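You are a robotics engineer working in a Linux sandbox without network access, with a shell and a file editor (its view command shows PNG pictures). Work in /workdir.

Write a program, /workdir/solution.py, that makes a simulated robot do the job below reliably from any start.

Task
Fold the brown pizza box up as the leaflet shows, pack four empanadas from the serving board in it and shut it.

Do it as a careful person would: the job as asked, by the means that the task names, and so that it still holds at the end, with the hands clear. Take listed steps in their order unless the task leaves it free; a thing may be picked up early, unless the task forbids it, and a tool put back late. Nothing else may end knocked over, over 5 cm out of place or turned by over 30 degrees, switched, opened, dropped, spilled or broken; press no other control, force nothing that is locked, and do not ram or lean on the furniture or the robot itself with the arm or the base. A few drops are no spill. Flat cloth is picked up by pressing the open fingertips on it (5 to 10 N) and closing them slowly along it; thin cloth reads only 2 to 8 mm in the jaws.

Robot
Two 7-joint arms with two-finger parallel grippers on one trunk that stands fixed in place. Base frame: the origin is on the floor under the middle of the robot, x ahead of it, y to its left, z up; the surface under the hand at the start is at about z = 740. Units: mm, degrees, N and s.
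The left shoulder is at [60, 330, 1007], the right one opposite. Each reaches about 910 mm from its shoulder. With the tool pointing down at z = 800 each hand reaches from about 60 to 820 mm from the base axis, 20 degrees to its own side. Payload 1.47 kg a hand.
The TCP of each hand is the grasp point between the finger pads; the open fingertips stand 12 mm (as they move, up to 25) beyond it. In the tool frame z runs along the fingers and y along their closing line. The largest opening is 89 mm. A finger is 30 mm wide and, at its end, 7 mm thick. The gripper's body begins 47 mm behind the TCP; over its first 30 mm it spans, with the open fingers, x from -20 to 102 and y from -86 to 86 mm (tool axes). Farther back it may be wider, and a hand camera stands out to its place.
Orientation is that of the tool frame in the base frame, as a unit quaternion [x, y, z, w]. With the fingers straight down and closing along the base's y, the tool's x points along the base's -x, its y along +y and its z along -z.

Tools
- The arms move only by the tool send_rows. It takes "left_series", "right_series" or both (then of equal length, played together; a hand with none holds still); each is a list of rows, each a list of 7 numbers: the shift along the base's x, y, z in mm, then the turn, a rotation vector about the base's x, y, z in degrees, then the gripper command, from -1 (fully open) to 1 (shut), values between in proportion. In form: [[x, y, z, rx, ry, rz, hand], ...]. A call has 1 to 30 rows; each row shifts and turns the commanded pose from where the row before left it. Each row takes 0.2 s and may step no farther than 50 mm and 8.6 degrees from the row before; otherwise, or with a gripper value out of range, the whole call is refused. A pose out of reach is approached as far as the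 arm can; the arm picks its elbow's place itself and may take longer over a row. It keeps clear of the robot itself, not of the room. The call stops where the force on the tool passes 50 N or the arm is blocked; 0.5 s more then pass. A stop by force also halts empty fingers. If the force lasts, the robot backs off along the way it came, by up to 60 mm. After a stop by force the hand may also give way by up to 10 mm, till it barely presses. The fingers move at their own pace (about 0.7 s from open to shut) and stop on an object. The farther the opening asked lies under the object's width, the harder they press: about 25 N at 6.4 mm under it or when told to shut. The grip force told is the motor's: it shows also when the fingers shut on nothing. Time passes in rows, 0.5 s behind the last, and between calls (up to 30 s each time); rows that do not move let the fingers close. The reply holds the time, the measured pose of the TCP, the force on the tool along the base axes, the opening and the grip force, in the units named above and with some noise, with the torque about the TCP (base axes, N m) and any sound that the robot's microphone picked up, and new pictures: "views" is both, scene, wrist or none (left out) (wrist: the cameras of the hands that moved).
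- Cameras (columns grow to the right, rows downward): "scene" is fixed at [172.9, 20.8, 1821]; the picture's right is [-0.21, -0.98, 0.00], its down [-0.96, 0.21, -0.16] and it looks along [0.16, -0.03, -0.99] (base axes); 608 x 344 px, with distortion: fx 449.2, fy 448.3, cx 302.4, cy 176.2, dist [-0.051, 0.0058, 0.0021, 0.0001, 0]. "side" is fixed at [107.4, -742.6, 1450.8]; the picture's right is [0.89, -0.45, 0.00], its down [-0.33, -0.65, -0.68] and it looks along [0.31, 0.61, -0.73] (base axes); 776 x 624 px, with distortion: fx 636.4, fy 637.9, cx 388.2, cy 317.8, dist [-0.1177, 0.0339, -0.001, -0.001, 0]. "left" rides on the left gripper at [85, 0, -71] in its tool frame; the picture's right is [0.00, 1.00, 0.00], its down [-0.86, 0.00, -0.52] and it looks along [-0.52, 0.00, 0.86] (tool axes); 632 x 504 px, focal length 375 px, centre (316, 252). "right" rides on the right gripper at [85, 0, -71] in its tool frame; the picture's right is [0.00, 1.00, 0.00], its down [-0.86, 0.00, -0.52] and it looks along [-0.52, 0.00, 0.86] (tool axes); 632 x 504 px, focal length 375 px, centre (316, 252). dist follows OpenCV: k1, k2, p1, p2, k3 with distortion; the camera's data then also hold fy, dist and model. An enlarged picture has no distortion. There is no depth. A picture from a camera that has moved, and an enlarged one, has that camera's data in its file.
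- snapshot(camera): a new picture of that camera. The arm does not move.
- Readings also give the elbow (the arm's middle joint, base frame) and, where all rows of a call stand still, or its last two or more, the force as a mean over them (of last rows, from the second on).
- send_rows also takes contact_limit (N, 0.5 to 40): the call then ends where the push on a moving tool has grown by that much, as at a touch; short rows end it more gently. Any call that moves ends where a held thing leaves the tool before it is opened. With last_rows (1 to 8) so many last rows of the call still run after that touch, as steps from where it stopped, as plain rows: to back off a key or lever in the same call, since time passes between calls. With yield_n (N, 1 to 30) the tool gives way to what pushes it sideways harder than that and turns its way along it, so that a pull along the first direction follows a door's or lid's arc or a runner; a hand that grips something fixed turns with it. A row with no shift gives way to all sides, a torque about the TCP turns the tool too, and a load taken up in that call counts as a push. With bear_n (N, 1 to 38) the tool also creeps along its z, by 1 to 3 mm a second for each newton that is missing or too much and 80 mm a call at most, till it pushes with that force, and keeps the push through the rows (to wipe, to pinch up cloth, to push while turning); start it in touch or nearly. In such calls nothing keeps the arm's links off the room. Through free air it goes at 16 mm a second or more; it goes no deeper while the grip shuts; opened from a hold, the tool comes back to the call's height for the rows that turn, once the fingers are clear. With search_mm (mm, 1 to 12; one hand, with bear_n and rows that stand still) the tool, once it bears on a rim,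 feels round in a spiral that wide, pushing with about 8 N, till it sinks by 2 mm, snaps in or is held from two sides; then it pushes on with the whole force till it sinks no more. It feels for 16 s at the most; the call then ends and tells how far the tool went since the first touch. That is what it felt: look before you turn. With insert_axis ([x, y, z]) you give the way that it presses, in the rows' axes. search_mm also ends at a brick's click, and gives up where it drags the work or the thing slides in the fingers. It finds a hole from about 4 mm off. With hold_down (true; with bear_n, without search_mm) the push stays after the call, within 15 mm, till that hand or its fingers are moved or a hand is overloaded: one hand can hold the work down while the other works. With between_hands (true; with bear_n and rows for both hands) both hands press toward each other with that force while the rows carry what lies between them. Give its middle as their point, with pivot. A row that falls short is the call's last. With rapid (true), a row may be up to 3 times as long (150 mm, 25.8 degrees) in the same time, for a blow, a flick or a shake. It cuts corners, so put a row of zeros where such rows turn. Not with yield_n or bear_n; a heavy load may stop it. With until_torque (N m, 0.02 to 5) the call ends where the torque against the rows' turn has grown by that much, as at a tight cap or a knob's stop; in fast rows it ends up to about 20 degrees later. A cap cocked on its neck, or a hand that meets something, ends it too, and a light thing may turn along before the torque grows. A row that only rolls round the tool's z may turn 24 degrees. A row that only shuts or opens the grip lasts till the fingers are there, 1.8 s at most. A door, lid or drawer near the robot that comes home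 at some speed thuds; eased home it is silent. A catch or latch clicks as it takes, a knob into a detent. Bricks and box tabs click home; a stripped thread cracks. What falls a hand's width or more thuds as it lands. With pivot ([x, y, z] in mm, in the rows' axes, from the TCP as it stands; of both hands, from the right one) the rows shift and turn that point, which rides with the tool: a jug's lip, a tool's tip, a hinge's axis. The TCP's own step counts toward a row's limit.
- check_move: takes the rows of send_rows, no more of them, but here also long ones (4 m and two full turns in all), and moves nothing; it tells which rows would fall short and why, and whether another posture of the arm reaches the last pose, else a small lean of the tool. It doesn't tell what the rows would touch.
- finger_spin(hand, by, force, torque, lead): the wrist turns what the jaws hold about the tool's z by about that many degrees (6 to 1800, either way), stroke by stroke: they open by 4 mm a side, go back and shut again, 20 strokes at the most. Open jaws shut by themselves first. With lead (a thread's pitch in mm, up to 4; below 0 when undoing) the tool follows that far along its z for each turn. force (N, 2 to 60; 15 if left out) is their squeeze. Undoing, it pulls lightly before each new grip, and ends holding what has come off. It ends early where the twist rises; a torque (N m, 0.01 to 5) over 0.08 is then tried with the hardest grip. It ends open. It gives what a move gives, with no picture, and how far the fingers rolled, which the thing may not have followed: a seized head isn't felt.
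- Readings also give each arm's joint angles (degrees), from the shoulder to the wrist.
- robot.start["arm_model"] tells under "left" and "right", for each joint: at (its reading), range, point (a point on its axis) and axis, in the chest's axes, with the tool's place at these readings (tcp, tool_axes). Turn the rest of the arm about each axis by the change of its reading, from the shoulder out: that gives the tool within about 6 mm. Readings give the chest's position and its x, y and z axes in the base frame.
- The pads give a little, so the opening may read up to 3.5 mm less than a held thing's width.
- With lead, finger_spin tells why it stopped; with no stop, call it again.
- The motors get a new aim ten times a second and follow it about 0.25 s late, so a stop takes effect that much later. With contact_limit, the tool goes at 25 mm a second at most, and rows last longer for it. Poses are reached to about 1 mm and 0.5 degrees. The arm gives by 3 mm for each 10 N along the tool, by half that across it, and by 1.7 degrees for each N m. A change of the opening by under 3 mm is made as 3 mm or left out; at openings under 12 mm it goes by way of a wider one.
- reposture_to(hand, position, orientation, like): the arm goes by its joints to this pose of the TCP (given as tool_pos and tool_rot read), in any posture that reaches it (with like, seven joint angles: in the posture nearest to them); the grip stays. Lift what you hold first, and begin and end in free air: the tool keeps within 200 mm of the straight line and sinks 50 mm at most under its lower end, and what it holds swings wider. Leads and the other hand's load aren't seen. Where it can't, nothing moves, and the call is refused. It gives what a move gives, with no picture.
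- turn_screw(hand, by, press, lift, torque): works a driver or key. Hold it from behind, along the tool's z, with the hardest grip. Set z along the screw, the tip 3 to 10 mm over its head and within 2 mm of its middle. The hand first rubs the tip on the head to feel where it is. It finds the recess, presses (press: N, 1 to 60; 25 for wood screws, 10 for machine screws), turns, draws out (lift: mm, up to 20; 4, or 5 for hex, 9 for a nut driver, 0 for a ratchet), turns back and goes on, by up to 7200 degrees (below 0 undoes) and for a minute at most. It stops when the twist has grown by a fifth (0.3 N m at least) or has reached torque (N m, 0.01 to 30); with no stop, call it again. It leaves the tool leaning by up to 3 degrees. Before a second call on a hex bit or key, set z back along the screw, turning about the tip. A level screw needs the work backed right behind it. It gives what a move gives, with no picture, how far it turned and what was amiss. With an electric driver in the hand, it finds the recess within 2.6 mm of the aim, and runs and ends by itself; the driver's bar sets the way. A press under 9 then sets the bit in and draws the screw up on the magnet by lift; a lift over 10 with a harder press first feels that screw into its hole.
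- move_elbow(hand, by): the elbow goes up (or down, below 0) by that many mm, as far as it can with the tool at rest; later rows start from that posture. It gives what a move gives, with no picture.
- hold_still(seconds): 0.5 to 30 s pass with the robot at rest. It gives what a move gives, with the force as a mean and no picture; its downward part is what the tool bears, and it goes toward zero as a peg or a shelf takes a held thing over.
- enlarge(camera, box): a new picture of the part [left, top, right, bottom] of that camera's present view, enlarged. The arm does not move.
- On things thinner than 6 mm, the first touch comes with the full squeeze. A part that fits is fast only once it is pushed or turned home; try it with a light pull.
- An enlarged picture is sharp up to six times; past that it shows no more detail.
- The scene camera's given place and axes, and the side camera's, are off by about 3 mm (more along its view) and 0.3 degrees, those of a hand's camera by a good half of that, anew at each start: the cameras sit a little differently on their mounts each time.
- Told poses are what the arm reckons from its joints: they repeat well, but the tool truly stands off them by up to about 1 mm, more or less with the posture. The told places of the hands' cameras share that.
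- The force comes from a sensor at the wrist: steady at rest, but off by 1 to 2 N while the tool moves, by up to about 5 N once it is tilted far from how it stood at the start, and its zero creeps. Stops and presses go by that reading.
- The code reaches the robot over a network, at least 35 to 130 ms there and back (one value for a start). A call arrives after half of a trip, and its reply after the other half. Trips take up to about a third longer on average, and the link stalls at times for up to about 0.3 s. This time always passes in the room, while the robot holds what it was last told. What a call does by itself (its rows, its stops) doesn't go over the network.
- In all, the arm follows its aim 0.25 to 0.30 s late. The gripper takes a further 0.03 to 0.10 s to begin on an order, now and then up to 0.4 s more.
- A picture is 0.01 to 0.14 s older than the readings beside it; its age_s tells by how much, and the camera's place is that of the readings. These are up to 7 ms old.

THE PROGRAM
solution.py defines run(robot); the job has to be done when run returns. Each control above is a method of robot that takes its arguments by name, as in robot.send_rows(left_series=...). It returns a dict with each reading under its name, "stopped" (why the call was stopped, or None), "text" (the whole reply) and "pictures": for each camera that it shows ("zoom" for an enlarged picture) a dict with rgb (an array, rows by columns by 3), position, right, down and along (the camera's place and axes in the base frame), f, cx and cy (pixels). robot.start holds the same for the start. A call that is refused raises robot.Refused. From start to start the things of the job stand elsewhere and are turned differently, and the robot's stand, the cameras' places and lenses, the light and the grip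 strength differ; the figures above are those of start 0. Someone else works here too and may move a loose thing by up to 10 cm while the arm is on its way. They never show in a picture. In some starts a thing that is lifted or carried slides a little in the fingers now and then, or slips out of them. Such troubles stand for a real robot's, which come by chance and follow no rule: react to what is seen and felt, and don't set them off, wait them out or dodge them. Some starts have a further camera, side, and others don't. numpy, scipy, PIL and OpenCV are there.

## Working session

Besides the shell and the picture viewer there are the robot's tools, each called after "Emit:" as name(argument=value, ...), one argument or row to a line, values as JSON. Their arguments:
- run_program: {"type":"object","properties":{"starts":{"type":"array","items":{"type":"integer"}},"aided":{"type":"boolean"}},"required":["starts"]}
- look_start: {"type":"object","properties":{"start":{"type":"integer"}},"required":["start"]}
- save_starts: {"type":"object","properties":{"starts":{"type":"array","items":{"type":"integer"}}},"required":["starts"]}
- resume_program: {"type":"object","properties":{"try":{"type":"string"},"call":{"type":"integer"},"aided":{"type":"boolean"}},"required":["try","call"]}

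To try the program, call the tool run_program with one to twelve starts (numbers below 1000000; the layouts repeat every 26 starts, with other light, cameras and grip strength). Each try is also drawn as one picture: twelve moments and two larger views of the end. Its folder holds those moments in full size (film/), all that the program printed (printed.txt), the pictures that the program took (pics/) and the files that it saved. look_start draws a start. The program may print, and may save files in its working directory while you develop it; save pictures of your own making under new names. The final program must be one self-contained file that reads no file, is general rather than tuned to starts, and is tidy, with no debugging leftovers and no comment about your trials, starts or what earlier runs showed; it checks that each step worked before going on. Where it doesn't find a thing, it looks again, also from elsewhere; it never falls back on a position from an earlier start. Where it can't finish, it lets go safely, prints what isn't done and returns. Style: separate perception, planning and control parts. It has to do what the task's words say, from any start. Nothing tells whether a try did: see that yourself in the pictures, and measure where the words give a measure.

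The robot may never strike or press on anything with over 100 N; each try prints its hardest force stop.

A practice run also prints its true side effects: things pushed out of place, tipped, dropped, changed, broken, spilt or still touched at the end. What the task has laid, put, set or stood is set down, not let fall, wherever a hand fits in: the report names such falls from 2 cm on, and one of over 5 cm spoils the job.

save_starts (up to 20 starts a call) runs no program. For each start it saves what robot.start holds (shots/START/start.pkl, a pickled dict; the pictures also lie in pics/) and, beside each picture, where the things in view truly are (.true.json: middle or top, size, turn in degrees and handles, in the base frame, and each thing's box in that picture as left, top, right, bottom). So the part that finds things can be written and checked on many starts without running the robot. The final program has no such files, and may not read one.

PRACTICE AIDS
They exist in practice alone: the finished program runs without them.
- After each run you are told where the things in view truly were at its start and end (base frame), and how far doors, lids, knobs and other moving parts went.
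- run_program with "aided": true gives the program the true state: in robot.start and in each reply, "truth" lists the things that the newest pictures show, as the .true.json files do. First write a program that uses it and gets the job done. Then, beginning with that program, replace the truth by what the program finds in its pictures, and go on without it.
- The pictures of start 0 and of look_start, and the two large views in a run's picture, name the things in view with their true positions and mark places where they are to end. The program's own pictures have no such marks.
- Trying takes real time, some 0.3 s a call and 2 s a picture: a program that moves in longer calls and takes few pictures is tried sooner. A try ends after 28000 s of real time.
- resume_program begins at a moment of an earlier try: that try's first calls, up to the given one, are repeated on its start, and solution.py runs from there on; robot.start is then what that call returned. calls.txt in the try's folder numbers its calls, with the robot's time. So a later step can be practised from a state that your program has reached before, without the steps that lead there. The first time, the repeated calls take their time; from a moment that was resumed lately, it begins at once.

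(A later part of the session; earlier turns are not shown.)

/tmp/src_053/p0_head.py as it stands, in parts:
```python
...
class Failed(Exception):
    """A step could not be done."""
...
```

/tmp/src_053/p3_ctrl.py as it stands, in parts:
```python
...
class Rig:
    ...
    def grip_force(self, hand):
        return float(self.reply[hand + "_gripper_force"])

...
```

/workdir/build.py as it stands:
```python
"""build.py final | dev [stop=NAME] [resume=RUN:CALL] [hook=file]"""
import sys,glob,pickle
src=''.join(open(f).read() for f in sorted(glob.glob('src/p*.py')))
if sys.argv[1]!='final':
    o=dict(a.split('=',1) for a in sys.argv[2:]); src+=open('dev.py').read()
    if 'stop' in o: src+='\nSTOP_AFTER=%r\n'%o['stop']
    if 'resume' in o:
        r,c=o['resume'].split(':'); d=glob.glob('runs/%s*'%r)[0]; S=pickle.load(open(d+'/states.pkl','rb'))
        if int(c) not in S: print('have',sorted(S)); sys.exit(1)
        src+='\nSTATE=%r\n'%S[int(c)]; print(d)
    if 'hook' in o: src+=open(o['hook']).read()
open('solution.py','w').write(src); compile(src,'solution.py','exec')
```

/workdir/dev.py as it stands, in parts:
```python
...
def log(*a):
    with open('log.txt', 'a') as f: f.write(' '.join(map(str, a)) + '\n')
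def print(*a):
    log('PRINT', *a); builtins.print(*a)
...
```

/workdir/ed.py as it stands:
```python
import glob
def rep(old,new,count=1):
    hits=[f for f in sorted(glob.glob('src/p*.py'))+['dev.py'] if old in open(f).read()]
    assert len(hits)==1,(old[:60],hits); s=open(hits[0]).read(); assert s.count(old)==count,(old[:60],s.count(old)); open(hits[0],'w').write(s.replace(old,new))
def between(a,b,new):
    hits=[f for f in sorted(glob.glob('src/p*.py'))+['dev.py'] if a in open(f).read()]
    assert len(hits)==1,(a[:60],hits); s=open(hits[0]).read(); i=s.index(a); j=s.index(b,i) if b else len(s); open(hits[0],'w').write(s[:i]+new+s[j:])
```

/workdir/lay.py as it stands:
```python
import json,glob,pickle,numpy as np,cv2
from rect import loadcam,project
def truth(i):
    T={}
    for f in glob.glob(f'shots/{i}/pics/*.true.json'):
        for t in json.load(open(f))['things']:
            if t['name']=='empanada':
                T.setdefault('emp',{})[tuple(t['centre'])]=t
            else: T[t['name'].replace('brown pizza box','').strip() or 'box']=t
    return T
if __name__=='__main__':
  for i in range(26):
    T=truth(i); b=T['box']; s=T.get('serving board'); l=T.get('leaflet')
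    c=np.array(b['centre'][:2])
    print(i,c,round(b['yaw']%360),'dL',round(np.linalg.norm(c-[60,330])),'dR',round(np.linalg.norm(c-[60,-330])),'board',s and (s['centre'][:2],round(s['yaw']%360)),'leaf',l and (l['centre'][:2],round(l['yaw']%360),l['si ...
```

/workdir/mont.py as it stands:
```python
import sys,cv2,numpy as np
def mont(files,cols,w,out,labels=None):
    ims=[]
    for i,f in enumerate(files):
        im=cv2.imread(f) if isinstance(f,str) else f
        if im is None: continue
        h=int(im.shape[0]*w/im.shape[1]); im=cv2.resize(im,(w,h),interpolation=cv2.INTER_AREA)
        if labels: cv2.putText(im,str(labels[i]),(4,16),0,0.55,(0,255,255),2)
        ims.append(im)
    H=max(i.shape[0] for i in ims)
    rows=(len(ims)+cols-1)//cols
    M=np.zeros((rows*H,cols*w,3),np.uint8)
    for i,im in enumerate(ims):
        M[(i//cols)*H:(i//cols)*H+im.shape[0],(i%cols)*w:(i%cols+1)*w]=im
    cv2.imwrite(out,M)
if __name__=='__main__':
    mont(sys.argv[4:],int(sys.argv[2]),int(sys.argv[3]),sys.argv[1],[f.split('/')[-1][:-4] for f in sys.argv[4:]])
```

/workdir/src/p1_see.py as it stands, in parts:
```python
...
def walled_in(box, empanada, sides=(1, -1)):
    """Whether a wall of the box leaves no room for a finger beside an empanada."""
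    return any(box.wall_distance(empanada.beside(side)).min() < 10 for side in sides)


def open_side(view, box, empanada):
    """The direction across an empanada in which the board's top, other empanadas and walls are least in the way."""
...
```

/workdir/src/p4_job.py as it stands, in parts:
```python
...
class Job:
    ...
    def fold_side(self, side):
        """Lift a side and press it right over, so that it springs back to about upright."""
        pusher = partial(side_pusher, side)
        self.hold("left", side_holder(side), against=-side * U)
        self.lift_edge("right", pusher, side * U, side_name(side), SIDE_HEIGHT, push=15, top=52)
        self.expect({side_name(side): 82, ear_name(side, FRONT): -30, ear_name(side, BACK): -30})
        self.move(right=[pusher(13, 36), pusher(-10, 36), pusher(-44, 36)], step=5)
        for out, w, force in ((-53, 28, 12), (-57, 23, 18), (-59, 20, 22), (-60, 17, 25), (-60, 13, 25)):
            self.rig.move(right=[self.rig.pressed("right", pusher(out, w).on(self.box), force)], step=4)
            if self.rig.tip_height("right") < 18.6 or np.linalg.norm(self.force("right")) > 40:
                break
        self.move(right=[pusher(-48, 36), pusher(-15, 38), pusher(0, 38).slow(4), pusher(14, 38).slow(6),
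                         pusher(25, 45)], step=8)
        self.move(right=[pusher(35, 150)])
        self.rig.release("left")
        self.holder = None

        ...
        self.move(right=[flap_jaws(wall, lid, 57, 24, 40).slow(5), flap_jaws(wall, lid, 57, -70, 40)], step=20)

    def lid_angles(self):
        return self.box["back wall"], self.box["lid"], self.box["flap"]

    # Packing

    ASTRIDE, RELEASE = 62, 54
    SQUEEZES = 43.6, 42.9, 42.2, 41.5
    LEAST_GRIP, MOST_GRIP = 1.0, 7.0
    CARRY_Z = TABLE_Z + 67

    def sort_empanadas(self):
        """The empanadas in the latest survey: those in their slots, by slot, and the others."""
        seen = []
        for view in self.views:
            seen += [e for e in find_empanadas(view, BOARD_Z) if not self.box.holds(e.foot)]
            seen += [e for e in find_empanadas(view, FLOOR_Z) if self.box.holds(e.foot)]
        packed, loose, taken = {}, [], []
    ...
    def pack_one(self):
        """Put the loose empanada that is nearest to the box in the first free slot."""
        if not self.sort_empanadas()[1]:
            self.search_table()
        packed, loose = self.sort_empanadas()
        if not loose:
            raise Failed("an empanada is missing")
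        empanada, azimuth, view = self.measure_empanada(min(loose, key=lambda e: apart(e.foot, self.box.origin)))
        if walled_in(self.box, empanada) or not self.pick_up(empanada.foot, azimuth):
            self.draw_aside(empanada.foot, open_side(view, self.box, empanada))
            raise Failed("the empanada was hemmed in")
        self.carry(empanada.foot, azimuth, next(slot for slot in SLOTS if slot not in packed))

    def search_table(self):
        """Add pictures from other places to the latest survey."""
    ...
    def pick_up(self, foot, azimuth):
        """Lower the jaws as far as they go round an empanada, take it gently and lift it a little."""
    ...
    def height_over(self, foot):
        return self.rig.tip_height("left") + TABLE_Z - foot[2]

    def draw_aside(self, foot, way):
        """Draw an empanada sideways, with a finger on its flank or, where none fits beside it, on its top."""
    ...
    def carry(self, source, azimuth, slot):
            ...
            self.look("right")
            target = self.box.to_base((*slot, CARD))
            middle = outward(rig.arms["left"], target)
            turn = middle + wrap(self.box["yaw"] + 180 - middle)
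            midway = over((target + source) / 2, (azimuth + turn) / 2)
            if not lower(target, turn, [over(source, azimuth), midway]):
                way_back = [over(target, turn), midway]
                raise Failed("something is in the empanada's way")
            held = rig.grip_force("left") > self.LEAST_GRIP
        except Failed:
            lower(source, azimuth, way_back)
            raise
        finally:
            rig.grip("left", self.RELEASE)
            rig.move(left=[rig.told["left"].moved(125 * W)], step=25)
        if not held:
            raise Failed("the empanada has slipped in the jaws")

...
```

```bash
cd /workdir; cat > t17.py <<'EOF'
import glob,re,collections
T=collections.defaultdict(lambda:[0,0])
for f in sorted(glob.glob('runs/056_start*/log.txt')):
    print(f.split('/')[1][4:],end=': ')
    for l in open(f):
        if not l.startswith('G '): continue
        p=l.split(); name=p[1]; dented=False; seq=''
        for t in p[2:]:
            m=re.match(r'([\d.]+):([\d.]+)/([\d.]+)(L?)\^([\d.]+)/([\d.]+)',t)
            if not m: continue
            ask,o,g,L,o2,h=m.groups(); ask,g,h=float(ask),float(g),float(h)
            ev=g>7 or h>7 or h<0.7 or bool(L)
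            key=(name,ask if not dented else 'post')
            if not dented or ask<43: T[key][0]+=ev; T[key][1]+=1
            seq+=('[%s]'%t if ev and (not dented or ask<43) else '.' if ask in(43.8,) else ',' if ask==44.6 else '-')
            dented|=ev
        print(name,seq,end=' | ')
    print()
for k in sorted(T,key=str): print(k,T[k])
EOF
python3 t17.py
```

```text
start0: off ..........[44.6:42.5/17.4^44.8/0.9!]--[42.3:43.3/1.9L^43.3/2.9]-- | skew15 .........[43.8:45.5/3.1^49.2/0.1!],,,,-- | base ..........[44.6:44.8/0.2L^45.1/0.6!],,,,, | both .....[43.8:42.2/18.5^44.0/0.7!]--[41.5:43.7/7.5^43.7/6.8]-[41.5:43.3/7.1^43.7/6.2]-[41.5:43.7/7.3^43.7/7.0]--- | 
start1: skew15 ..........,,,,,, | base ..........,,[44.6:44.0/13.8^45.6/1.5!]--- | skew15 ..........,,,,,, | skew ..........,,,,,, | 
start10: skew ......[43.8:43.5/10.9^44.8/1.6!]--------- | skew15 ..........,,,,,, | near ..[43.8:45.1/2.4L^45.1/2.7].......,,,,-- | base ..........[44.6:43.2/22.5^44.5/2.1!]----- | 
start13: near .......[43.8:43.9/9.5^43.9/1.5!]-------- | near ..........,,,,[44.6:43.9/13.2^44.7/1.1!]- | near ..........,[44.6:44.5/0.0L^44.7/0.7],,-- | both ..........,,[44.6:42.4/19.6^44.5/0.4!]--- | 
start2: skew15 ..........,,,,,, | near ..[43.8:44.3/9.2^44.3/2.0!]----------[41.5:42.8/10.1^43.7/4.1!][39.2:42.4/10.3^42.0/9.2!] | base ..........,,[44.6:44.7/0.4L^44.7/0.8],,, | near .......[43.8:45.1/2.8L^43.3/1.0]..------ | 
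start3: skew .[43.8:43.6/0.1L^43.6/0.0!].[41.5:41.9/1.5L^41.9/1.9]-[41.5:41.6/0.3L^41.6/0.9][41.5:41.9/1.1^41.9/0.3!][41.5:41.9/1.1^41.9/0.3!]----[39.2:39.2/0.5L^39.2/0.7][39.2:36.7/19.6^39.2/0.8!] | near ..[43.8:41.2/19.6^43.6/1.8!][41.5:42.5/1.2L^42.5/1.5]--[41.5:43.2/0.1L^43.2/0.0!]---[41.5:41.9/0.7L^41.9/1.3]----[41.5:41.9/0.8^41.9/0.6!] | skew [43.8:43.9/0.7L^43.9/0.6!].---------[41.5:40.0/22.1^41.9/0.9!]--[39.2:40.3/10.2^40.9/6.2!] | near .......[43.8:44.5/7.2^44.8/2.1]..,[42.3:44.8/0.1L^41.9/0.8][42.3:42.5/0.2^42.5/0.6!][42.3:42.5/0.3^42.5/0.6!]-- | 
start4: base ..........,,[44.6:42.4/19.6^44.4/0.5!]--- | base [43.8:44.8/3.1L^44.8/2.9].........,,---- | off ..........,[44.6:43.2/21.9^44.8/0.9!]---- | near [43.8:43.6/18.3^44.8/3.2!]--------------- | 
start5: skew .[43.8:41.2/19.6^44.0/0.7!]-----[41.5:41.7/9.2^40.0/21.8!]----[39.2:38.9/24.5^39.5/0.6!] | base ..........,[44.6:44.8/0.9L^44.8/0.7],,,, | near .[43.8:44.0/0.5L^44.0/0.6!]...----------- | skew .....[43.8:46.5/0.2^43.1/0.3!].--[41.5:42.8/3.6L^42.3/2.3]-[41.5:39.5/20.7^41.2/0.2!]---- | 
start6: near [43.8:43.2/16.4^44.4/1.0!]-------[41.5:39.6/21.2^42.3/1.4!]------- | both .........[43.8:44.9/2.0L^44.4/1.5],,,,,- | near .[43.8:45.2/4.6L^44.9/2.4]........,,,[42.3:42.0/0.1L^42.3/0.4!]-[42.3:42.8/0.8^42.8/0.1!] | off ..........,,[44.6:44.4/0.1L^44.4/0.0!],-- | 
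start7: near ....[43.8:45.2/3.6L^44.8/2.6].....,,,,,, | near ..........,[44.6:44.5/0.1L^44.8/0.8],,,, | base .........[43.8:44.1/11.6^44.5/1.6!]------ | base ..........[44.6:44.5/0.4L^44.8/0.2!],[42.3:42.9/9.7^42.2/1.7!]--- | 
start8: skew15 ..........,,,,,, | skew ..........,[44.6:46.5/1.7^45.3/0.5!],--- | skew15 ..........,,,,,, | base ..........,,[44.6:45.5/1.9L^45.3/1.0],-- | 
start9: both .[43.8:45.2/0.0L^45.2/0.0!].---[41.5:42.3/0.2^42.3/0.6!]--------- | skew15 ..........,,,,,, | near ..[43.8:44.9/0.7L^44.9/0.4!]...[41.5:42.8/2.7L^42.8/2.8]--------- | both ....[43.8:44.9/10.1^45.6/5.9!]-[41.5:44.9/9.7^44.9/9.9!][39.2:42.8/10.7^42.8/10.3!] | 
('base', 'post') [1, 27]
('base', 43.8) [2, 91]
('base', 44.6) [8, 17]
('both', 'post') [6, 30]
('both', 43.8) [4, 33]
('both', 44.6) [1, 3]
('near', 'post') [13, 103]
('near', 43.8) [12, 77]
('near', 44.6) [3, 9]
('off', 'post') [1, 11]
('off', 43.8) [0, 30]
('off', 44.6) [3, 6]
('skew', 'post') [12, 56]
('skew', 43.8) [5, 38]
('skew', 44.6) [1, 8]
('skew15', 'post') [0, 2]
('skew15', 43.8) [1, 80]
('skew15', 44.6) [0, 42]
```

```bash
cd /workdir; grep -h "^G skew15" runs/056_start*/log.txt | sed 's/43.8://g; s/44.6:/ x/g' | cut -c1-400; echo; grep -h "^G skew " runs/056_start*/log.txt | sed 's/43.8://g; s/44.6:/ x/g' | cut -c1-200;  grep -h "^G base " runs/056_start*/log.txt | sed 's/43.8://g; s/44.6:/ x/g' | cut -c1-200 | head -4
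```

```text
G skew15 45.1/4.7^44.8/4.0 45.5/5.9^45.5/5.1 45.5/5.8^45.1/4.6 45.5/5.8^45.1/4.8 45.9/5.8^45.1/4.3 45.5/6.4^45.5/5.0 45.5/5.4^45.1/4.4 45.5/5.7^45.1/5.3 45.5/5.6^45.5/5.1 45.5/3.1^49.2/0.1!  x45.5/3.4L^45.1/1.5  x44.8/3.8^44.4/2.4  x45.5/1.9^45.1/1.3  x43.3/19.5^44.8/1.9! 42.3:44.4/5.6^44.0/5.6 42.3:44.0/6.9^44.0/4.6
G skew15 45.6/2.5^44.3/6.3 45.9/4.4^45.9/4.4 45.6/4.9^45.1/3.6 45.9/4.8^45.9/3.7 45.6/4.4^45.1/3.6 45.9/4.3^45.9/4.0 45.9/5.1^45.6/3.9 45.9/4.1^45.9/3.2 45.9/4.5^45.6/3.6 45.9/4.6^45.9/3.6  x45.9/3.3^45.9/2.0  x46.4/3.5^45.9/2.7  x45.9/3.3^45.9/1.8  x46.4/3.4^45.9/3.1  x45.9/2.2^45.9/1.9  x46.4/4.5^46.4/2.8
G skew15 46.4/4.7^45.1/2.5 45.6/3.5^45.6/3.7 45.6/4.8^45.1/2.9 45.9/4.4^45.9/4.3 45.6/4.7^45.1/3.6 45.9/4.8^45.9/4.1 45.6/4.3^45.1/3.5 45.9/4.3^45.6/3.9 45.9/5.2^45.6/4.6 46.4/4.3^45.9/3.8  x45.9/2.6^45.9/2.0  x46.4/3.2^45.9/2.5  x46.4/3.4^45.9/2.4  x46.4/3.3^46.4/2.7  x46.4/2.9^45.9/2.1  x46.4/3.3^45.9/2.4
G skew15 45.6/5.9^45.6/6.3 45.1/5.7^45.1/5.2 46.1/5.1^46.1/5.4 45.6/4.6^45.6/4.6 46.1/5.4^45.6/5.4 45.1/4.6^45.1/4.4 46.1/4.5^46.1/4.1 45.6/5.4^45.6/5.2 46.1/6.2^46.1/6.0 46.1/5.0^45.6/5.1  x46.1/3.8^46.1/3.9  x46.1/3.1^46.1/3.0  x46.1/4.4^46.1/4.4  x46.4/3.6^46.4/3.4  x46.1/4.7^46.1/4.7  x46.4/3.4^46.4/2.8
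G skew15 45.6/5.8^45.6/6.1 44.7/2.2^45.6/3.8 45.6/5.7^45.6/5.9 45.1/5.4^45.1/5.5 46.0/4.2^46.0/5.1 45.6/5.8^45.6/4.5 45.6/6.3^45.6/6.2 45.6/4.0^45.6/3.8 45.6/4.6^45.6/5.2 45.6/5.7^45.6/5.5  x46.0/4.0^46.0/2.8  x46.4/3.8^46.0/3.3  x46.4/3.7^46.4/3.6  x46.4/4.1^46.0/3.4  x47.7/0.1^45.1/1.7  x45.1/3.9^45.1/3.8
G skew15 45.5/4.6^45.5/4.1 45.5/4.1^45.5/3.4 46.5/3.7^46.5/3.2 45.5/3.1^45.5/2.9 46.0/4.0^46.0/2.6 45.5/4.0^45.5/3.4 46.0/4.1^46.0/4.1 45.5/3.6^45.3/3.4 46.5/4.3^46.0/3.5 45.5/2.9^45.5/3.3  x46.5/3.6^46.0/3.1  x46.5/2.9^46.0/2.1  x46.5/1.8^46.0/2.2  x46.5/2.8^46.0/1.5  x46.5/2.1^46.0/2.5  x46.5/2.7^46.0/2.0
G skew15 46.5/3.6^46.0/3.4 45.5/3.1^45.3/2.7 46.5/3.9^46.0/3.3 45.5/3.8^45.5/3.0 46.0/3.2^45.5/2.6 45.5/3.5^45.5/3.9 45.5/3.9^45.3/3.2 46.0/3.2^46.0/3.6 45.5/3.5^45.3/3.2 46.0/3.2^46.0/3.5  x46.0/2.6^46.0/1.9  x46.5/2.9^46.0/2.5  x46.0/1.9^46.0/1.7  x46.5/3.2^46.5/2.9  x46.5/2.9^46.0/1.9  x46.5/2.3^46.0/1.9
G skew15 46.1/5.7^46.1/5.8 45.2/3.9^45.2/3.5 46.1/5.9^46.1/5.6 45.2/3.9^45.2/4.1 45.6/6.2^45.6/6.2 44.9/5.7^44.9/5.0 46.1/5.3^46.1/5.4 45.2/4.5^45.2/4.6 45.2/5.9^45.2/5.4 45.2/6.1^45.2/5.6  x45.6/4.7^45.6/4.5  x45.6/2.9^45.6/3.3  x46.1/3.6^46.1/3.6  x46.1/2.4^46.1/1.9  x46.4/3.9^46.4/3.9  x45.2/5.6^44.4/5.7

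G skew 45.6/2.8^45.1/2.0 45.6/2.8^45.6/2.7 45.1/2.6^45.1/2.0 45.6/2.8^45.6/2.7 45.1/1.9^45.1/2.2 45.6/3.0^45.6/3.0 45.1/2.0^45.1/1.9 45.6/2.7^45.1/2.4 45.6/3.1^45.1/1.8 45.6/3.1^45.6/3.1  x45.6/2.2^45
G skew 46.1/5.3^46.1/4.7 44.8/3.4^44.8/3.6 45.6/4.7^45.6/4.5 44.8/4.1^44.5/0.8 44.8/3.0^44.8/3.0 44.5/1.3^44.5/1.1 43.5/10.9^44.8/1.6! 41.5:43.2/4.2^43.2/4.0 41.5:43.5/6.0^43.5/5.8 41.5:43.2/4.0^43.2/
G skew 44.8/5.9^44.5/2.1 43.6/0.1L^43.6/0.0! 43.9/0.3^43.6/0.4! 41.5:41.9/1.5L^41.9/1.9 41.5:41.9/3.9^41.9/2.8 41.5:41.6/0.3L^41.6/0.9 41.5:41.9/1.1^41.9/0.3! 41.5:41.9/1.1^41.9/0.3! 39.2:40.9/4.5^40.
G skew 43.9/0.7L^43.9/0.6! 44.5/0.8^43.9/0.6! 41.5:43.2/4.5^42.8/4.1 41.5:42.5/4.0^42.5/4.1 41.5:42.8/4.1^42.8/3.2 41.5:43.2/3.9^42.8/3.4 41.5:42.5/4.6^42.5/3.7 41.5:42.5/5.1^42.8/3.3 41.5:42.8/4.7^42
G skew 45.1/3.4^45.1/3.5 41.2/19.6^44.0/0.7! 41.5:42.8/4.4^42.8/4.9 41.5:42.8/2.4^42.8/2.4 41.5:42.8/3.3^42.8/3.0 41.5:42.8/2.9^42.8/2.4 41.5:43.1/3.6^43.1/3.3 41.5:41.7/9.2^40.0/21.8! 39.2:41.2/5.0^4
G skew 44.8/2.8^44.8/2.2 45.1/3.7^44.8/3.0 45.1/3.7^45.1/3.2 45.1/2.7^44.8/2.4 45.1/3.7^45.6/3.1 46.5/0.2^43.1/0.3! 44.5/0.6^44.5/0.3! 41.5:42.3/2.7^42.0/2.0 41.5:42.3/2.8^42.0/2.5 41.5:42.8/3.6L^42.3
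G skew 46.0/3.2^46.0/3.2 44.9/2.4^45.3/3.0 45.5/3.2^45.5/3.3 45.3/2.3^45.3/1.9 45.5/3.1^45.5/2.5 45.5/1.8^44.9/1.8 45.5/3.7^45.3/2.6 45.3/2.3^45.3/1.8 45.5/2.9^45.3/2.1 45.5/2.1^45.5/1.9  x45.5/2.1^45
G base 44.8/2.8^44.8/2.6 44.8/2.7^44.8/2.9 44.8/2.9^44.8/2.2 44.8/1.9^44.8/2.3 44.8/2.3^44.8/2.9 45.1/2.6^45.1/2.9 45.1/3.1^45.1/2.1 45.1/2.1^45.1/2.4 45.1/2.6^45.1/2.2 44.8/2.5^44.8/2.8  x44.8/0.2L^4
G base 45.1/2.2^45.1/2.2 45.1/2.1^45.1/2.4 45.1/2.4^45.1/2.4 45.1/2.7^45.1/2.1 45.1/2.5^45.1/2.7 45.1/2.3^45.1/2.6 45.1/2.7^45.1/2.6 45.1/2.7^45.1/2.4 45.1/3.0^45.1/2.3 45.1/2.8^45.1/2.5  x45.1/1.4^45
G base 45.1/2.4^45.1/2.8 44.8/2.7^45.1/2.4 44.8/2.8^45.1/2.2 44.8/2.8^45.1/2.8 45.1/2.8^45.1/2.2 45.1/2.4^45.1/2.8 45.1/2.6^45.1/3.0 45.1/2.3^45.1/2.7 45.1/2.5^45.1/3.2 45.1/3.0^45.1/3.0  x43.2/22.5^4
G base 44.7/2.9^44.7/2.8 44.7/2.8^44.7/3.1 44.7/2.5^44.7/3.3 44.7/3.2^44.7/2.9 44.7/3.1^44.7/2.7 44.7/2.7^44.7/2.8 44.7/2.4^44.7/2.9 44.7/2.8^44.7/2.4 44.7/2.6^44.7/3.0 44.7/2.9^44.7/2.4  x45.6/1.9^45
```

```bash
cd /workdir; cat > /tmp/e.py <<'EOF'
from ed import *
rep('''    SQUEEZES = 43.6, 42.9, 42.2, 41.5
    LEAST_GRIP, MOST_GRIP = 1.0, 7.0
''','''    SQUEEZES = 43.7, 43.7, 41.4, 41.4
    LEAST_GRIP, MOST_GRIP = 1.2, 9.0
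''')
rep('''        if walled_in(self.box, empanada) or not self.pick_up(empanada.foot, azimuth):
            self.draw_aside(empanada.foot, open_side(view, self.box, empanada))
            raise Failed("the empanada was hemmed in")
''','''        if walled_in(self.box, empanada) or not self.pick_up(empanada.foot, azimuth):
            if self.height_over(empanada.foot) < 8:
                raise Failed("the jaws don't hold the empanada")
            self.draw_aside(empanada.foot, open_side(view, self.box, empanada))
            raise Failed("the empanada was hemmed in")
''')
rep('''            held = rig.grip_force("left") > self.LEAST_GRIP
''','''            held = rig.grip_force("left") > self.LEAST_GRIP / 2
''')
EOF
PYTHONPATH=. python3 /tmp/e.py; cat runs/053_start129/printed.txt runs/053_start55/printed.txt;  ls runs/053_start129/pics | grep png | tail -50 | tr '\n' ' '
```

```text
Trouble with packing empanada 2: the empanada was hemmed in
Trouble with packing empanada 2: the empanada was hemmed in
Trouble with packing empanada 2: the empanada was hemmed in
Trouble with packing empanada 2: the empanada was hemmed in
Trouble with packing empanada 2: the empanada was hemmed in
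Trouble with packing empanada 2: the empanada was hemmed in
Not done: packing empanada 2; packing empanada 3; packing empanada 4; shutting the box
Trouble with packing empanada 2: the empanada was hemmed in
The box is packed and shut.
275_left.png 286_left.png 293_left.png 312_left.png 316_left.png 317_right.png 320_left.png 329_left.png 330_right.png 332_left.png 340_right.png 347_right.png 356_right.png 361_right.png 368_right.png 377_right.png 381_right.png 388_right.png 397_right.png 400_right.png 409_right.png 414_left.png 415_right.png 417_left.png 419_left.png 424_right.png 432_left.png 433_right.png 436_left.png 438_left.png 457_left.png 458_right.png 460_left.png 462_left.png 482_left.png 483_right.png 485_left.png 487_left.png 507_left.png 508_right.png 510_left.png 512_left.png 532_left.png 533_right.png 535_left.png 537_left.png 557_left.png 558_right.png 560_left.png 562_left.png 
```

```bash
cd /workdir; P=runs/053_start129/pics; python3 mont.py my/m.png 4 400 $P/417_left.png $P/419_left.png $P/436_left.png $P/438_left.png $P/460_left.png $P/462_left.png $P/485_left.png $P/487_left.png; awk '$1>=372 && $1<=440' runs/053_start129/calls.txt | awk '{printf "%s:%.1f%s ", $1, $2-p, substr($4,1,2); p=$2}'
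```

```text
372:724.2se 373:1.0se 374:0.1sn 375:3.2se 376:3.4se 377:1.1se 378:1.6se 379:1.3se 380:1.9re 381:0.9re 382:0.1sn 383:0.1sn 384:7.4re 385:0.1sn 386:1.3se 387:0.1sn 388:1.3se 389:3.0se 390:1.9se 391:1.1se 392:1.0se 393:1.0se 394:1.1se 395:1.0se 396:1.9se 397:1.1se 398:2.2se 399:0.9se 400:1.8se 401:1.0se 402:3.3se 403:1.0se 404:2.4re 405:0.8re 406:0.1sn 407:0.1sn 408:7.5re 409:0.1sn 410:1.3se 411:0.1sn 412:1.3se 413:3.1se 414:1.0se 415:1.3se 416:1.0se 417:1.3se 418:1.0se 419:1.1se 420:1.2se 421:1.0se 422:2.3se 423:0.8se 424:1.8se 425:1.1se 426:3.4se 427:1.0se 428:2.3re 429:0.9re 430:0.1sn 431:0.1sn 432:7.5re 433:0.1sn 434:1.5se 435:0.0sn 436:1.4se 437:3.1se 438:1.1se 439:1.0se 440:1.3se 
```

View /workdir/my/m.png

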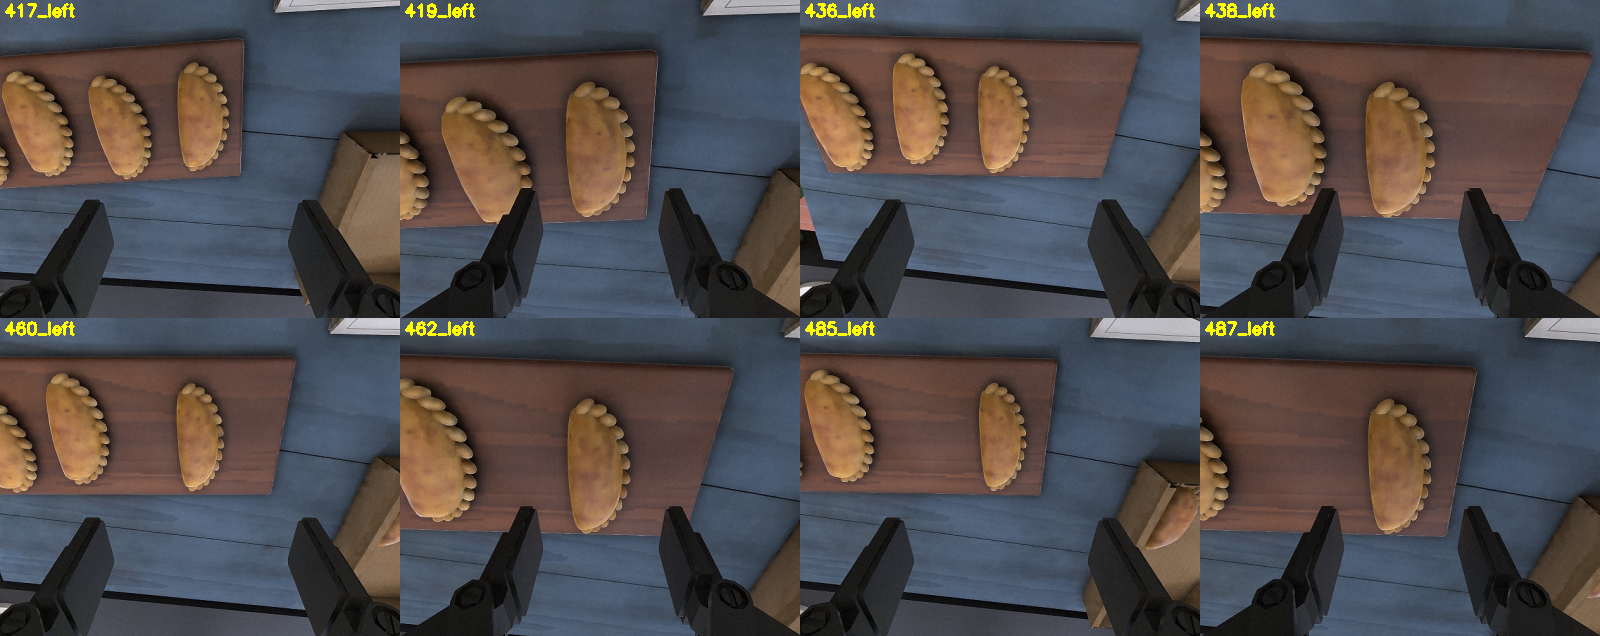

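```bash
cd /workdir; sed -i 's/SQUEEZES = 43.7, 43.7, 41.4, 41.4$/SQUEEZES = 43.7, 43.7, 41.4, 41.4, 39.2/' src/p4_job.py; grep -h "passed its limit" runs/051_start*/log.txt runs/050_start*/log.txt runs/049_start*/log.txt 2>/dev/null | cut -c1-250; grep -B6 "passed its limit" runs/051_start56/log.txt | cut -c1-160; python3 build.py final; timeout 500 python3 dry.py 9 11 25 3 2>&1 | tail -12 | cut -c1-260
```

```text
89 t166 send*23 fold_side |l [-71 -20 3] F[1 0 3] o88.8 |r [75 47 19] F[3 -1 11] o0.0 q7! STOP stopped in row 1 (right hand): the force on the tool passed its limit at 63 N (the readings are from after the stop); the commanded pose is now the me
PRINT Trouble with folding the near side up: a move was cut short: stopped in row 1 (right hand): the force on the tool passed its limit at 63 N (the readings are from after the stop); the commanded pose is now the measured one
301 t586 send*21 fold_wing |l [6 -10 9] F[1 1 2] o90.0 |r [154 226 154] F[-2 1 -0] o41.2 g25.8 STOP stopped in row 20 (left hand): the force on the tool passed its limit at 83 N (the readings are from after the stop); the commanded pose is now the me
PRINT Trouble with folding the lid's near wing: a move was cut short: stopped in row 20 (left hand): the force on the tool passed its limit at 83 N (the readings are from after the stop); the commanded pose is now the measured one
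83 t156 send*12 lift_edge<fold_side |r [161 12 41] F[12 5 11] o0.0 
84 t160 send*16 fold_side |r [91 47 37] F[1 -2 3] o0.0 q7! 
85 t161 send*4 fold_side |r [84 47 29] F[6 -2 15] o0.0 q7! 
86 t163 send*3 fold_side |r [79 47 20] F[0 -1 10] o0.0 q7! 
87 t164 send*2 fold_side |r [78 47 19] F[3 -1 17] o0.0 q7! 
88 t165 send*2 fold_side |r [78 47 17] F[14 -1 38] o0.0 q7! 
89 t166 send*23 fold_side |l [-71 -20 3] F[1 0 3] o88.8 |r [75 47 19] F[3 -1 11] o0.0 q7! STOP stopped in row 1 (right hand): the force on the tool passed its l
PRINT Trouble with folding the near side up: a move was cut short: stopped in row 1 (right hand): the force on the tool passed its limit at 63 N (the readings a
  File "/workdir/dry.py", line 72, in survey
    if h not in s.rig.holding: s.rig.travel(h,lookout(h,x))
                               ~~~~~~~~~~~~^^^^^^^^^^^^^^^^
  File "<string>", line 1114, in travel
  File "<string>", line 1100, in reposture
  File "/workdir/dry.py", line 60, in reposture_to
    s.q[hand]=q0+f*(np.array(like)-q0); p,R,_=s.arms[hand].forward(s.q[hand]); s.pose[hand]=Pose(p,R,s.pose[hand].opening); s.check('J')
                                                                                                                            ~~~~~~~^^^^^
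  File "/workdir/dry.py", line 33, in check
    s.note('room',s.job.eyes.eyes.room.clearance(hand_points(s.pose[h])).min() if s.job.eyes.eyes.room else 999)
                                                                                  ^^^^^^^^^^^^^^^
AttributeError: 'Eyes' object has no attribute 'eyes'
```

```bash
cd /workdir; sed -i 's/eyes\.eyes/eyes/g' dry.py; for f in runs/051_start*/log.txt; do grep -B2 "send\*2[0-9] fold_side" $f | grep -v "^--" | grep -v "send\*2[0-9] " | sed 's/.*|r //; s/ o0.*//' | tr '\n' ' '; echo; done; timeout 500 python3 dry.py 9 11 25 3 2>&1 | tail -12 | cut -c1-260
```

```text
[-83 47 26] F[-3 1 17] [-80 47 19] F[-4 0 14] [78 48 20] F[1 -1 12] [78 48 18] F[4 0 19] 
[-79 48 19] F[-0 -5 13] [-79 48 18] F[3 -3 19] [80 49 20] F[2 -1 12] [80 49 18] F[6 -1 20] 
[-81 48 19] F[-4 -2 15] [-80 48 18] F[-3 0 22] [79 46 20] F[1 -1 12] [79 47 18] F[4 -1 19] 
[-80 46 20] F[1 -5 11] [-79 47 19] F[2 -3 18] [78 47 19] F[3 -1 17] [78 47 17] F[14 -1 38] 
[-80 47 19] F[-2 -0 14] [-80 47 18] F[-1 1 20] [80 48 20] F[1 0 12] [79 48 18] F[5 -1 19] 
[-83 47 26] F[-2 -0 17] [-80 47 18] F[-3 -1 14] [79 47 20] F[2 -1 11] [79 47 18] F[7 1 21] 
[-82 47 26] F[0 0 19] [-78 47 18] F[-0 -1 15] [78 47 20] F[2 -1 12] [78 47 18] F[6 -1 19] 
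[-82 47 26] F[-1 -1 18] [-78 47 18] F[-2 -1 14] [80 47 21] F[0 0 11] [78 47 17] F[4 -1 19] 
[-79 46 19] F[-4 -1 13] [-79 46 18] F[-2 -0 19] [79 48 21] F[0 -2 12] [78 48 18] F[5 -1 19] 
[-79 48 19] F[-2 -1 15] [-79 48 18] F[-1 0 22] [80 47 19] F[1 -0 13] [79 47 18] F[7 1 23] 
[-79 48 20] F[-3 -2 12] [-79 47 18] F[-2 -1 17] [80 47 21] F[1 -3 11] [78 47 18] F[5 -1 17] 
[-80 48 19] F[-2 -1 17] [-80 48 19] F[-1 -2 24] [80 48 19] F[3 -3 13] [80 48 18] F[9 -3 25] 
9 foot 687 t=690 281 back e>(450,-150,188) lid>(390,-190,188) {'joint': (3, 'near side up')} ["Trouble with folding the lid's far wing: the wing didn't lie flat on the lid", "Trouble with folding the lid's far wing: the wing didn't lie flat on the lid"]
11 foot 656 t=736 302 far si>(410,-200,176) near s>(460,-190,184) front>(380,-200,188) {'joint': (4, 'back ears in')} ["Trouble with folding the lid's far wing: the wing didn't lie flat on the lid", "Trouble with folding the lid's far wing: the wing didn't lie
25 foot 565 t=797 326 far si>(340,-230,176) near s>(420,-230,176) [near side -22] back e>(400,-330,196) front>(360,-220,176) [front 0] [front 0] lid>(360,-210,188) {'joint': (-1, 'near side up'), 'reach': (-21, 'near side up')} ["Trouble with folding the lid's
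3 foot 602 t=775 317 far si>(360,-160,176) near s>(420,-110,188) back e>(410,-290,200) front>(380,-190,188) {'joint': (1, 'slide back ears')} ["Trouble with folding the lid's far wing: the wing didn't lie flat on the lid", "Trouble with folding the lid's far w
```

```bash
cd /workdir; grep -n "opening" dry.py | cut -c1-260; sed -i 's/np.linalg.norm(self.force("right")) > 40:/np.linalg.norm(self.force("right")) > 28:/' src/p4_job.py
```

```text
20:    f=pose.opening/2; t=tip_length(pose.opening); b=45+0.4*pose.opening
42:            p=s.pose[h]; r.update({h+'_tool_pos':p.position,h+'_tool_rot':Rotation.from_matrix(p.rotation).as_quat(),h+'_opening':max(p.opening,3 if h=='right' else 9),h+'_gripper_force':3.5*(p.opening<44.2),h+'_ft_force':[0,0,30.*('bear_n' in k)]})
60:            s.q[hand]=q0+f*(np.array(like)-q0); p,R,_=s.arms[hand].forward(s.q[hand]); s.pose[hand]=Pose(p,R,s.pose[hand].opening); s.check('J')
```

```bash
cd /workdir; sed -i "s/max(p.opening,3 if h=='right' else 9)/max(p.opening,5 if h=='right' else 9)/" dry.py; python3 build.py final; timeout 550 python3 dry.py 9 11 25 3 0 7 12 17 20 23 2>&1 | tail -12 | cut -c1-230; awk 'length>120' solution.py | wc -l; cp solution.py /tmp/solution_057.py; cp -r src /tmp/src_057
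```

```text
9 foot 687 t=688 282 back e>(450,-150,188) lid>(390,-190,188) {'joint': (3, 'near side up'), 'arms': (122, 'shutting box')} 
11 foot 656 t=734 303 far si>(410,-200,176) near s>(460,-190,184) front>(380,-200,188) {'joint': (4, 'back ears in'), 'arms': (122, 'shutting box')} 
25 foot 565 t=794 327 far si>(340,-230,176) near s>(420,-230,176) [near side -22] back e>(400,-330,196) front>(360,-220,176) [front 0] [front 0] lid>(360,-210,188) {'joint': (-1, 'near side up'), 'reach': (-21, 'near side up'), 'a
3 foot 602 t=773 318 far si>(360,-160,176) near s>(420,-110,188) back e>(410,-290,200) front>(380,-190,188) {'joint': (1, 'slide back ears'), 'arms': (122, 'shutting box')} 
0 foot 605 t=738 303 far si>(380,-150,176) back e>(420,-90,192) front>(390,-190,188) {'joint': (4, 'near side up'), 'arms': (122, 'shutting box')} 
7 foot 642 t=708 288 far si>(380,-30,196) front>(380,-190,188) {'joint': (6, 'back ears in'), 'q5sing': (10, 'back ears in'), 'armsJ': (96, 'far side up'), 'arms': (122, 'shutting box')} 
12 foot 752 t=721 297 far si>(460,-140,180) front>(470,-140,188) lid>(470,-110,180) {'joint': (7, 'back ears in'), 'arms': (122, 'shutting box')} 
17 foot 698 t=690 282 far si>(430,-70,192) lid>(470,-110,180) {'armsJ': (107, 'far side up'), 'arms': (122, 'shutting box')} 
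20 foot 657 t=773 318 far si>(380,-170,176) near s>(440,-170,184) back e>(400,-330,196) front>(390,-190,188) {'joint': (3, 'slide back ears'), 'arms': (122, 'shutting box')} 
23 foot 706 t=721 297 near s>(460,-190,184) front>(420,-200,184) packin>(430,-160,184) {'joint': (4, 'back ears in'), 'arms': (122, 'shutting box')} 
0
```

Emit:
run_program(
  starts=[130,131,133,135,137,139,141,143,146,149,152,155],
  aided=false,
)

```text
start 130: the program ran to its end; ended at 823 s after 428 calls; force stops 0; side effects: none; picture: runs/057_start130/film.png
truly, at the start (base frame, mm): brown pizza box middle [403.0, -128.0, 741.0], turned 168.0 degrees; empanada middle [354.0, 238.0, 766.0], turned 140.0 degrees; brown pizza box inside top [402.0, -130.0, 743.0], turned 168.0 degrees; empanada middle [411.0, 289.0, 766.0], turned 133.0 degrees; empanada middle [306.0, 179.0, 766.0], turned 135.0 degrees; empanada middle [455.0, 351.0, 766.0], turned 142.0 degrees; brown pizza box front wall middle [425.0, -25.0, 741.0], turned to -0.0 degrees (shut 90.0, open 0.0); brown pizza box wall top middle [430.0, 2.0, 741.0], turned to -0.0 degrees (shut 90.0, open 0.0); brown pizza box left side middle [545.0, -159.0, 741.0], turned to 0.0 degrees (shut 90.0, open 0.0); brown pizza box left front ear middle [567.0, -53.0, 741.0], turned to -0.0 degrees (shut 90.0, open 0.0); brown pizza box inner wall middle [436.0, 28.0, 741.0], turned to -0.0 degrees (shut 90.0, open 0.0); brown pizza box back wall middle [381.0, -232.0, 741.0], turned to -0.0 degrees (shut 90.0, open 0.0); serving board middle [383.0, 266.0, 746.0], turned 138.0 degrees; brown pizza box left back ear middle [523.0, -261.0, 741.0], turned to 0.0 degrees (shut 90.0, open 0.0); leaflet middle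 [724.0, -73.0, 873.0], turned -79.0 degrees; brown pizza box right side middle [260.0, -98.0, 741.0], turned to 0.0 degrees (shut 90.0, open 0.0)
truly, at the end (base frame, mm): brown pizza box middle [382.0, -198.0, 741.0], turned -172.0 degrees; empanada middle [434.0, -166.0, 757.0], turned -171.0 degrees; brown pizza box inside top [383.0, -199.0, 743.0], turned -172.0 degrees; empanada middle [330.0, -179.0, 757.0], turned -172.0 degrees; empanada middle [444.0, -228.0, 757.0], turned -172.0 degrees; empanada middle [335.0, -243.0, 757.0], turned -173.0 degrees; brown pizza box lid middle [383.0, -203.0, 789.0], turned to 91.1 degrees (shut 90.0, open 0.0); brown pizza box back wall middle [394.0, -279.0, 766.0], turned to 89.2 degrees (shut 90.0, open 0.0); brown pizza box right back ear middle [299.0, -289.0, 766.0], turned to 89.5 degrees (shut 90.0, open 0.0); brown pizza box left back ear middle [487.0, -262.0, 766.0], turned to 89.5 degrees (shut 90.0, open 0.0); brown pizza box wall top middle [371.0, -120.0, 790.0], turned to 81.7 degrees (shut 90.0, open 0.0); serving board middle [383.0, 266.0, 746.0], turned 138.0 degrees
truly, parts that move: brown pizza box front wall turns from 90 (shut) to 0 (open) degrees: -0 at the start, -0 to 90.8 on the way, 89.4 at the end; brown pizza box wall top turns from 90 (shut) to 0 (open) degrees: -0 at the start, -1.6 to 97.8 on the way, 81.7 at the end; brown pizza box left side turns from 90 (shut) to 0 (open) degrees: 0 at the start, 0 to 160.4 on the way, 89.1 at the end; brown pizza box left front ear turns from 90 (shut) to 0 (open) degrees: -0 at the start, -75.8 to 164.3 on the way, 89.6 at the end; brown pizza box inner wall turns from 90 (shut) to 0 (open) degrees: -0 at the start, -1.2 to 109 on the way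, 97.3 at the end; brown pizza box back wall turns from 90 (shut) to 0 (open) degrees: -0 at the start, -0 to 90.5 on the way, 89.2 at the end; brown pizza box left back ear turns from 90 (shut) to 0 (open) degrees: 0 at the start, -75.7 to 163 on the way, 89.5 at the end; brown pizza box right side turns from 90 (shut) to 0 (open) degrees: 0 at the start, 0 to 161.4 on the way, 89.1 at the end
The box is packed and shut.

start 131: the program ran to its end; ended at 882 s after 471 calls; force stops 0; side effects: none; picture: runs/057_start131/film.png
truly, at the start (base frame, mm): brown pizza box middle [392.0, -200.0, 741.0], turned -170.0 degrees; empanada middle [423.0, 223.0, 766.0], turned -3.0 degrees; brown pizza box inside top [392.0, -202.0, 743.0], turned -170.0 degrees; empanada middle [425.0, 299.0, 766.0], turned -8.0 degrees; empanada middle [412.0, 72.0, 766.0], turned -1.0 degrees; empanada middle [410.0, 148.0, 766.0], turned -10.0 degrees; brown pizza box front wall middle [374.0, -96.0, 741.0], turned to -0.0 degrees (shut 90.0, open 0.0); brown pizza box left side middle [536.0, -175.0, 741.0], turned to 0.0 degrees (shut 90.0, open 0.0); brown pizza box wall top middle [369.0, -69.0, 741.0], turned to -0.0 degrees (shut 90.0, open 0.0); brown pizza box left front ear middle [516.0, -69.0, 741.0], turned to -0.0 degrees (shut 90.0, open 0.0); brown pizza box back wall middle [411.0, -304.0, 741.0], turned to -0.0 degrees (shut 90.0, open 0.0); brown pizza box inner wall middle [364.0, -43.0, 741.0], turned to -0.0 degrees (shut 90.0, open 0.0); brown pizza box left back ear middle [554.0, -278.0, 741.0], turned to 0.0 degrees (shut 90.0, open 0.0); serving board middle [417.0, 183.0, 746.0], turned -5.0 degrees; brown pizza box right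 side middle [249.0, -226.0, 741.0], turned to 0.0 degrees (shut 90.0, open 0.0); brown pizza box right front ear middle [230.0, -120.0, 741.0], turned to -0.0 degrees (shut 90.0, open 0.0)
truly, at the end (base frame, mm): brown pizza box middle [391.0, -191.0, 741.0], turned -176.0 degrees; empanada middle [443.0, -161.0, 757.0], turned 4.0 degrees; brown pizza box inside top [391.0, -192.0, 743.0], turned -176.0 degrees; empanada middle [335.0, -167.0, 757.0], turned 5.0 degrees; brown pizza box lid middle [391.0, -198.0, 790.0], turned to 92.5 degrees (shut 90.0, open 0.0); brown pizza box back wall middle [396.0, -273.0, 766.0], turned to 87.3 degrees (shut 90.0, open 0.0); brown pizza box left back ear middle [490.0, -263.0, 765.0], turned to 89.4 degrees (shut 90.0, open 0.0); brown pizza box right back ear middle [301.0, -275.0, 766.0], turned to 89.4 degrees (shut 90.0, open 0.0); serving board middle [417.0, 183.0, 746.0], turned -5.0 degrees; brown pizza box left lid wing middle [508.0, -187.0, 771.0], turned to 89.6 degrees (shut 90.0, open 0.0)
truly, parts that move: brown pizza box front wall turns from 90 (shut) to 0 (open) degrees: -0 at the start, -0 to 90.7 on the way, 89.4 at the end; brown pizza box left side turns from 90 (shut) to 0 (open) degrees: 0 at the start, 0 to 161.3 on the way, 90.2 at the end; brown pizza box wall top turns from 90 (shut) to 0 (open) degrees: -0 at the start, -0.2 to 98 on the way, 84.5 at the end; brown pizza box left front ear turns from 90 (shut) to 0 (open) degrees: -0 at the start, -78.9 to 167.4 on the way, 89.6 at the end; brown pizza box back wall turns from 90 (shut) to 0 (open) degrees: -0 at the start, -0.1 to 90.5 on the way, 87.3 at the end; brown pizza box inner wall turns from 90 (shut) to 0 (open) degrees: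 -0 at the start, -0 to 108.8 on the way, 94.6 at the end; brown pizza box left back ear turns from 90 (shut) to 0 (open) degrees: 0 at the start, -78.9 to 167.3 on the way, 89.4 at the end; brown pizza box right side turns from 90 (shut) to 0 (open) degrees: 0 at the start, 0 to 161.4 on the way, 89.3 at the end
Trouble with packing empanada 4: the empanada has slipped in the jaws
The box is packed and shut.

start 133: the program ran to its end; ended at 859 s after 434 calls; force stops 0; side effects: none; picture: runs/057_start133/film.png
truly, at the start (base frame, mm): brown pizza box middle [382.0, -225.0, 741.0], turned 170.0 degrees; empanada middle [417.0, 169.0, 766.0], turned 96.0 degrees; brown pizza box inside top [382.0, -226.0, 743.0], turned 170.0 degrees; empanada middle [490.0, 192.0, 766.0], turned 105.0 degrees; empanada middle [341.0, 162.0, 766.0], turned 103.0 degrees; empanada middle [267.0, 143.0, 766.0], turned 98.0 degrees; brown pizza box left side middle [526.0, -250.0, 741.0], turned to 0.0 degrees (shut 90.0, open 0.0); brown pizza box left back ear middle [507.0, -353.0, 741.0], turned to 0.0 degrees (shut 90.0, open 0.0); leaflet middle [720.0, -158.0, 873.0], turned -84.0 degrees; brown pizza box left front ear middle [544.0, -144.0, 741.0], turned to -0.0 degrees (shut 90.0, open 0.0); brown pizza box left lid wing middle [480.0, -454.0, 741.0], turned to 0.0 degrees (shut 90.0, open 0.0); brown pizza box back wall middle [364.0, -329.0, 741.0], turned to -0.0 degrees (shut 90.0, open 0.0); brown pizza box front wall middle [400.0, -120.0, 741.0], turned to -0.0 degrees (shut 90.0, open 0.0); serving board middle [381.0, 167.0, 746.0], turned 101.0 degrees; brown pizza box wall top middle [405.0, -93.0, 741.0], turned to -0.0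 degrees (shut 90.0, open 0.0); brown pizza box lid middle [347.0, -428.0, 741.0], turned to 0.0 degrees (shut 90.0, open 0.0)
truly, at the end (base frame, mm): brown pizza box middle [392.0, -194.0, 741.0], turned -172.0 degrees; empanada middle [447.0, -160.0, 757.0], turned -172.0 degrees; brown pizza box inside top [392.0, -195.0, 743.0], turned -172.0 degrees; empanada middle [339.0, -176.0, 757.0], turned -172.0 degrees; empanada middle [454.0, -223.0, 757.0], turned -172.0 degrees; empanada middle [348.0, -238.0, 757.0], turned -173.0 degrees; brown pizza box lid middle [393.0, -201.0, 790.0], turned to 92.4 degrees (shut 90.0, open 0.0); brown pizza box back wall middle [404.0, -276.0, 766.0], turned to 87.3 degrees (shut 90.0, open 0.0); brown pizza box right back ear middle [309.0, -285.0, 766.0], turned to 89.4 degrees (shut 90.0, open 0.0); brown pizza box left back ear middle [497.0, -258.0, 766.0], turned to 89.5 degrees (shut 90.0, open 0.0); serving board middle [381.0, 167.0, 746.0], turned 101.0 degrees
truly, parts that move: brown pizza box left side turns from 90 (shut) to 0 (open) degrees: 0 at the start, 0 to 160.5 on the way, 89.2 at the end; brown pizza box left back ear turns from 90 (shut) to 0 (open) degrees: 0 at the start, -76.3 to 164.2 on the way, 89.5 at the end; brown pizza box left front ear turns from 90 (shut) to 0 (open) degrees: -0 at the start, -76.3 to 167.1 on the way, 89.6 at the end; brown pizza box left lid wing turns from 90 (shut) to 0 (open) degrees: 0 at the start, 0 to 172 on the way, 90.9 at the end; brown pizza box back wall turns from 90 (shut) to 0 (open) degrees: -0 at the start, -0.1 to 90.5 on the way, 87.3 at the end; brown pizza box front wall turns from 90 (shut) to 0 (open) degrees: -0 at the start, -0 to 90.8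 on the way, 89.4 at the end; brown pizza box wall top turns from 90 (shut) to 0 (open) degrees: -0 at the start, -1.5 to 98.2 on the way, 82.7 at the end; brown pizza box lid turns from 90 (shut) to 0 (open) degrees: 0 at the start, 0 to 92.4 on the way, 92.4 at the end
The box is packed and shut.

start 135: the program ran to its end; ended at 749 s after 393 calls; force stops 0; side effects: none; picture: runs/057_start135/film.png
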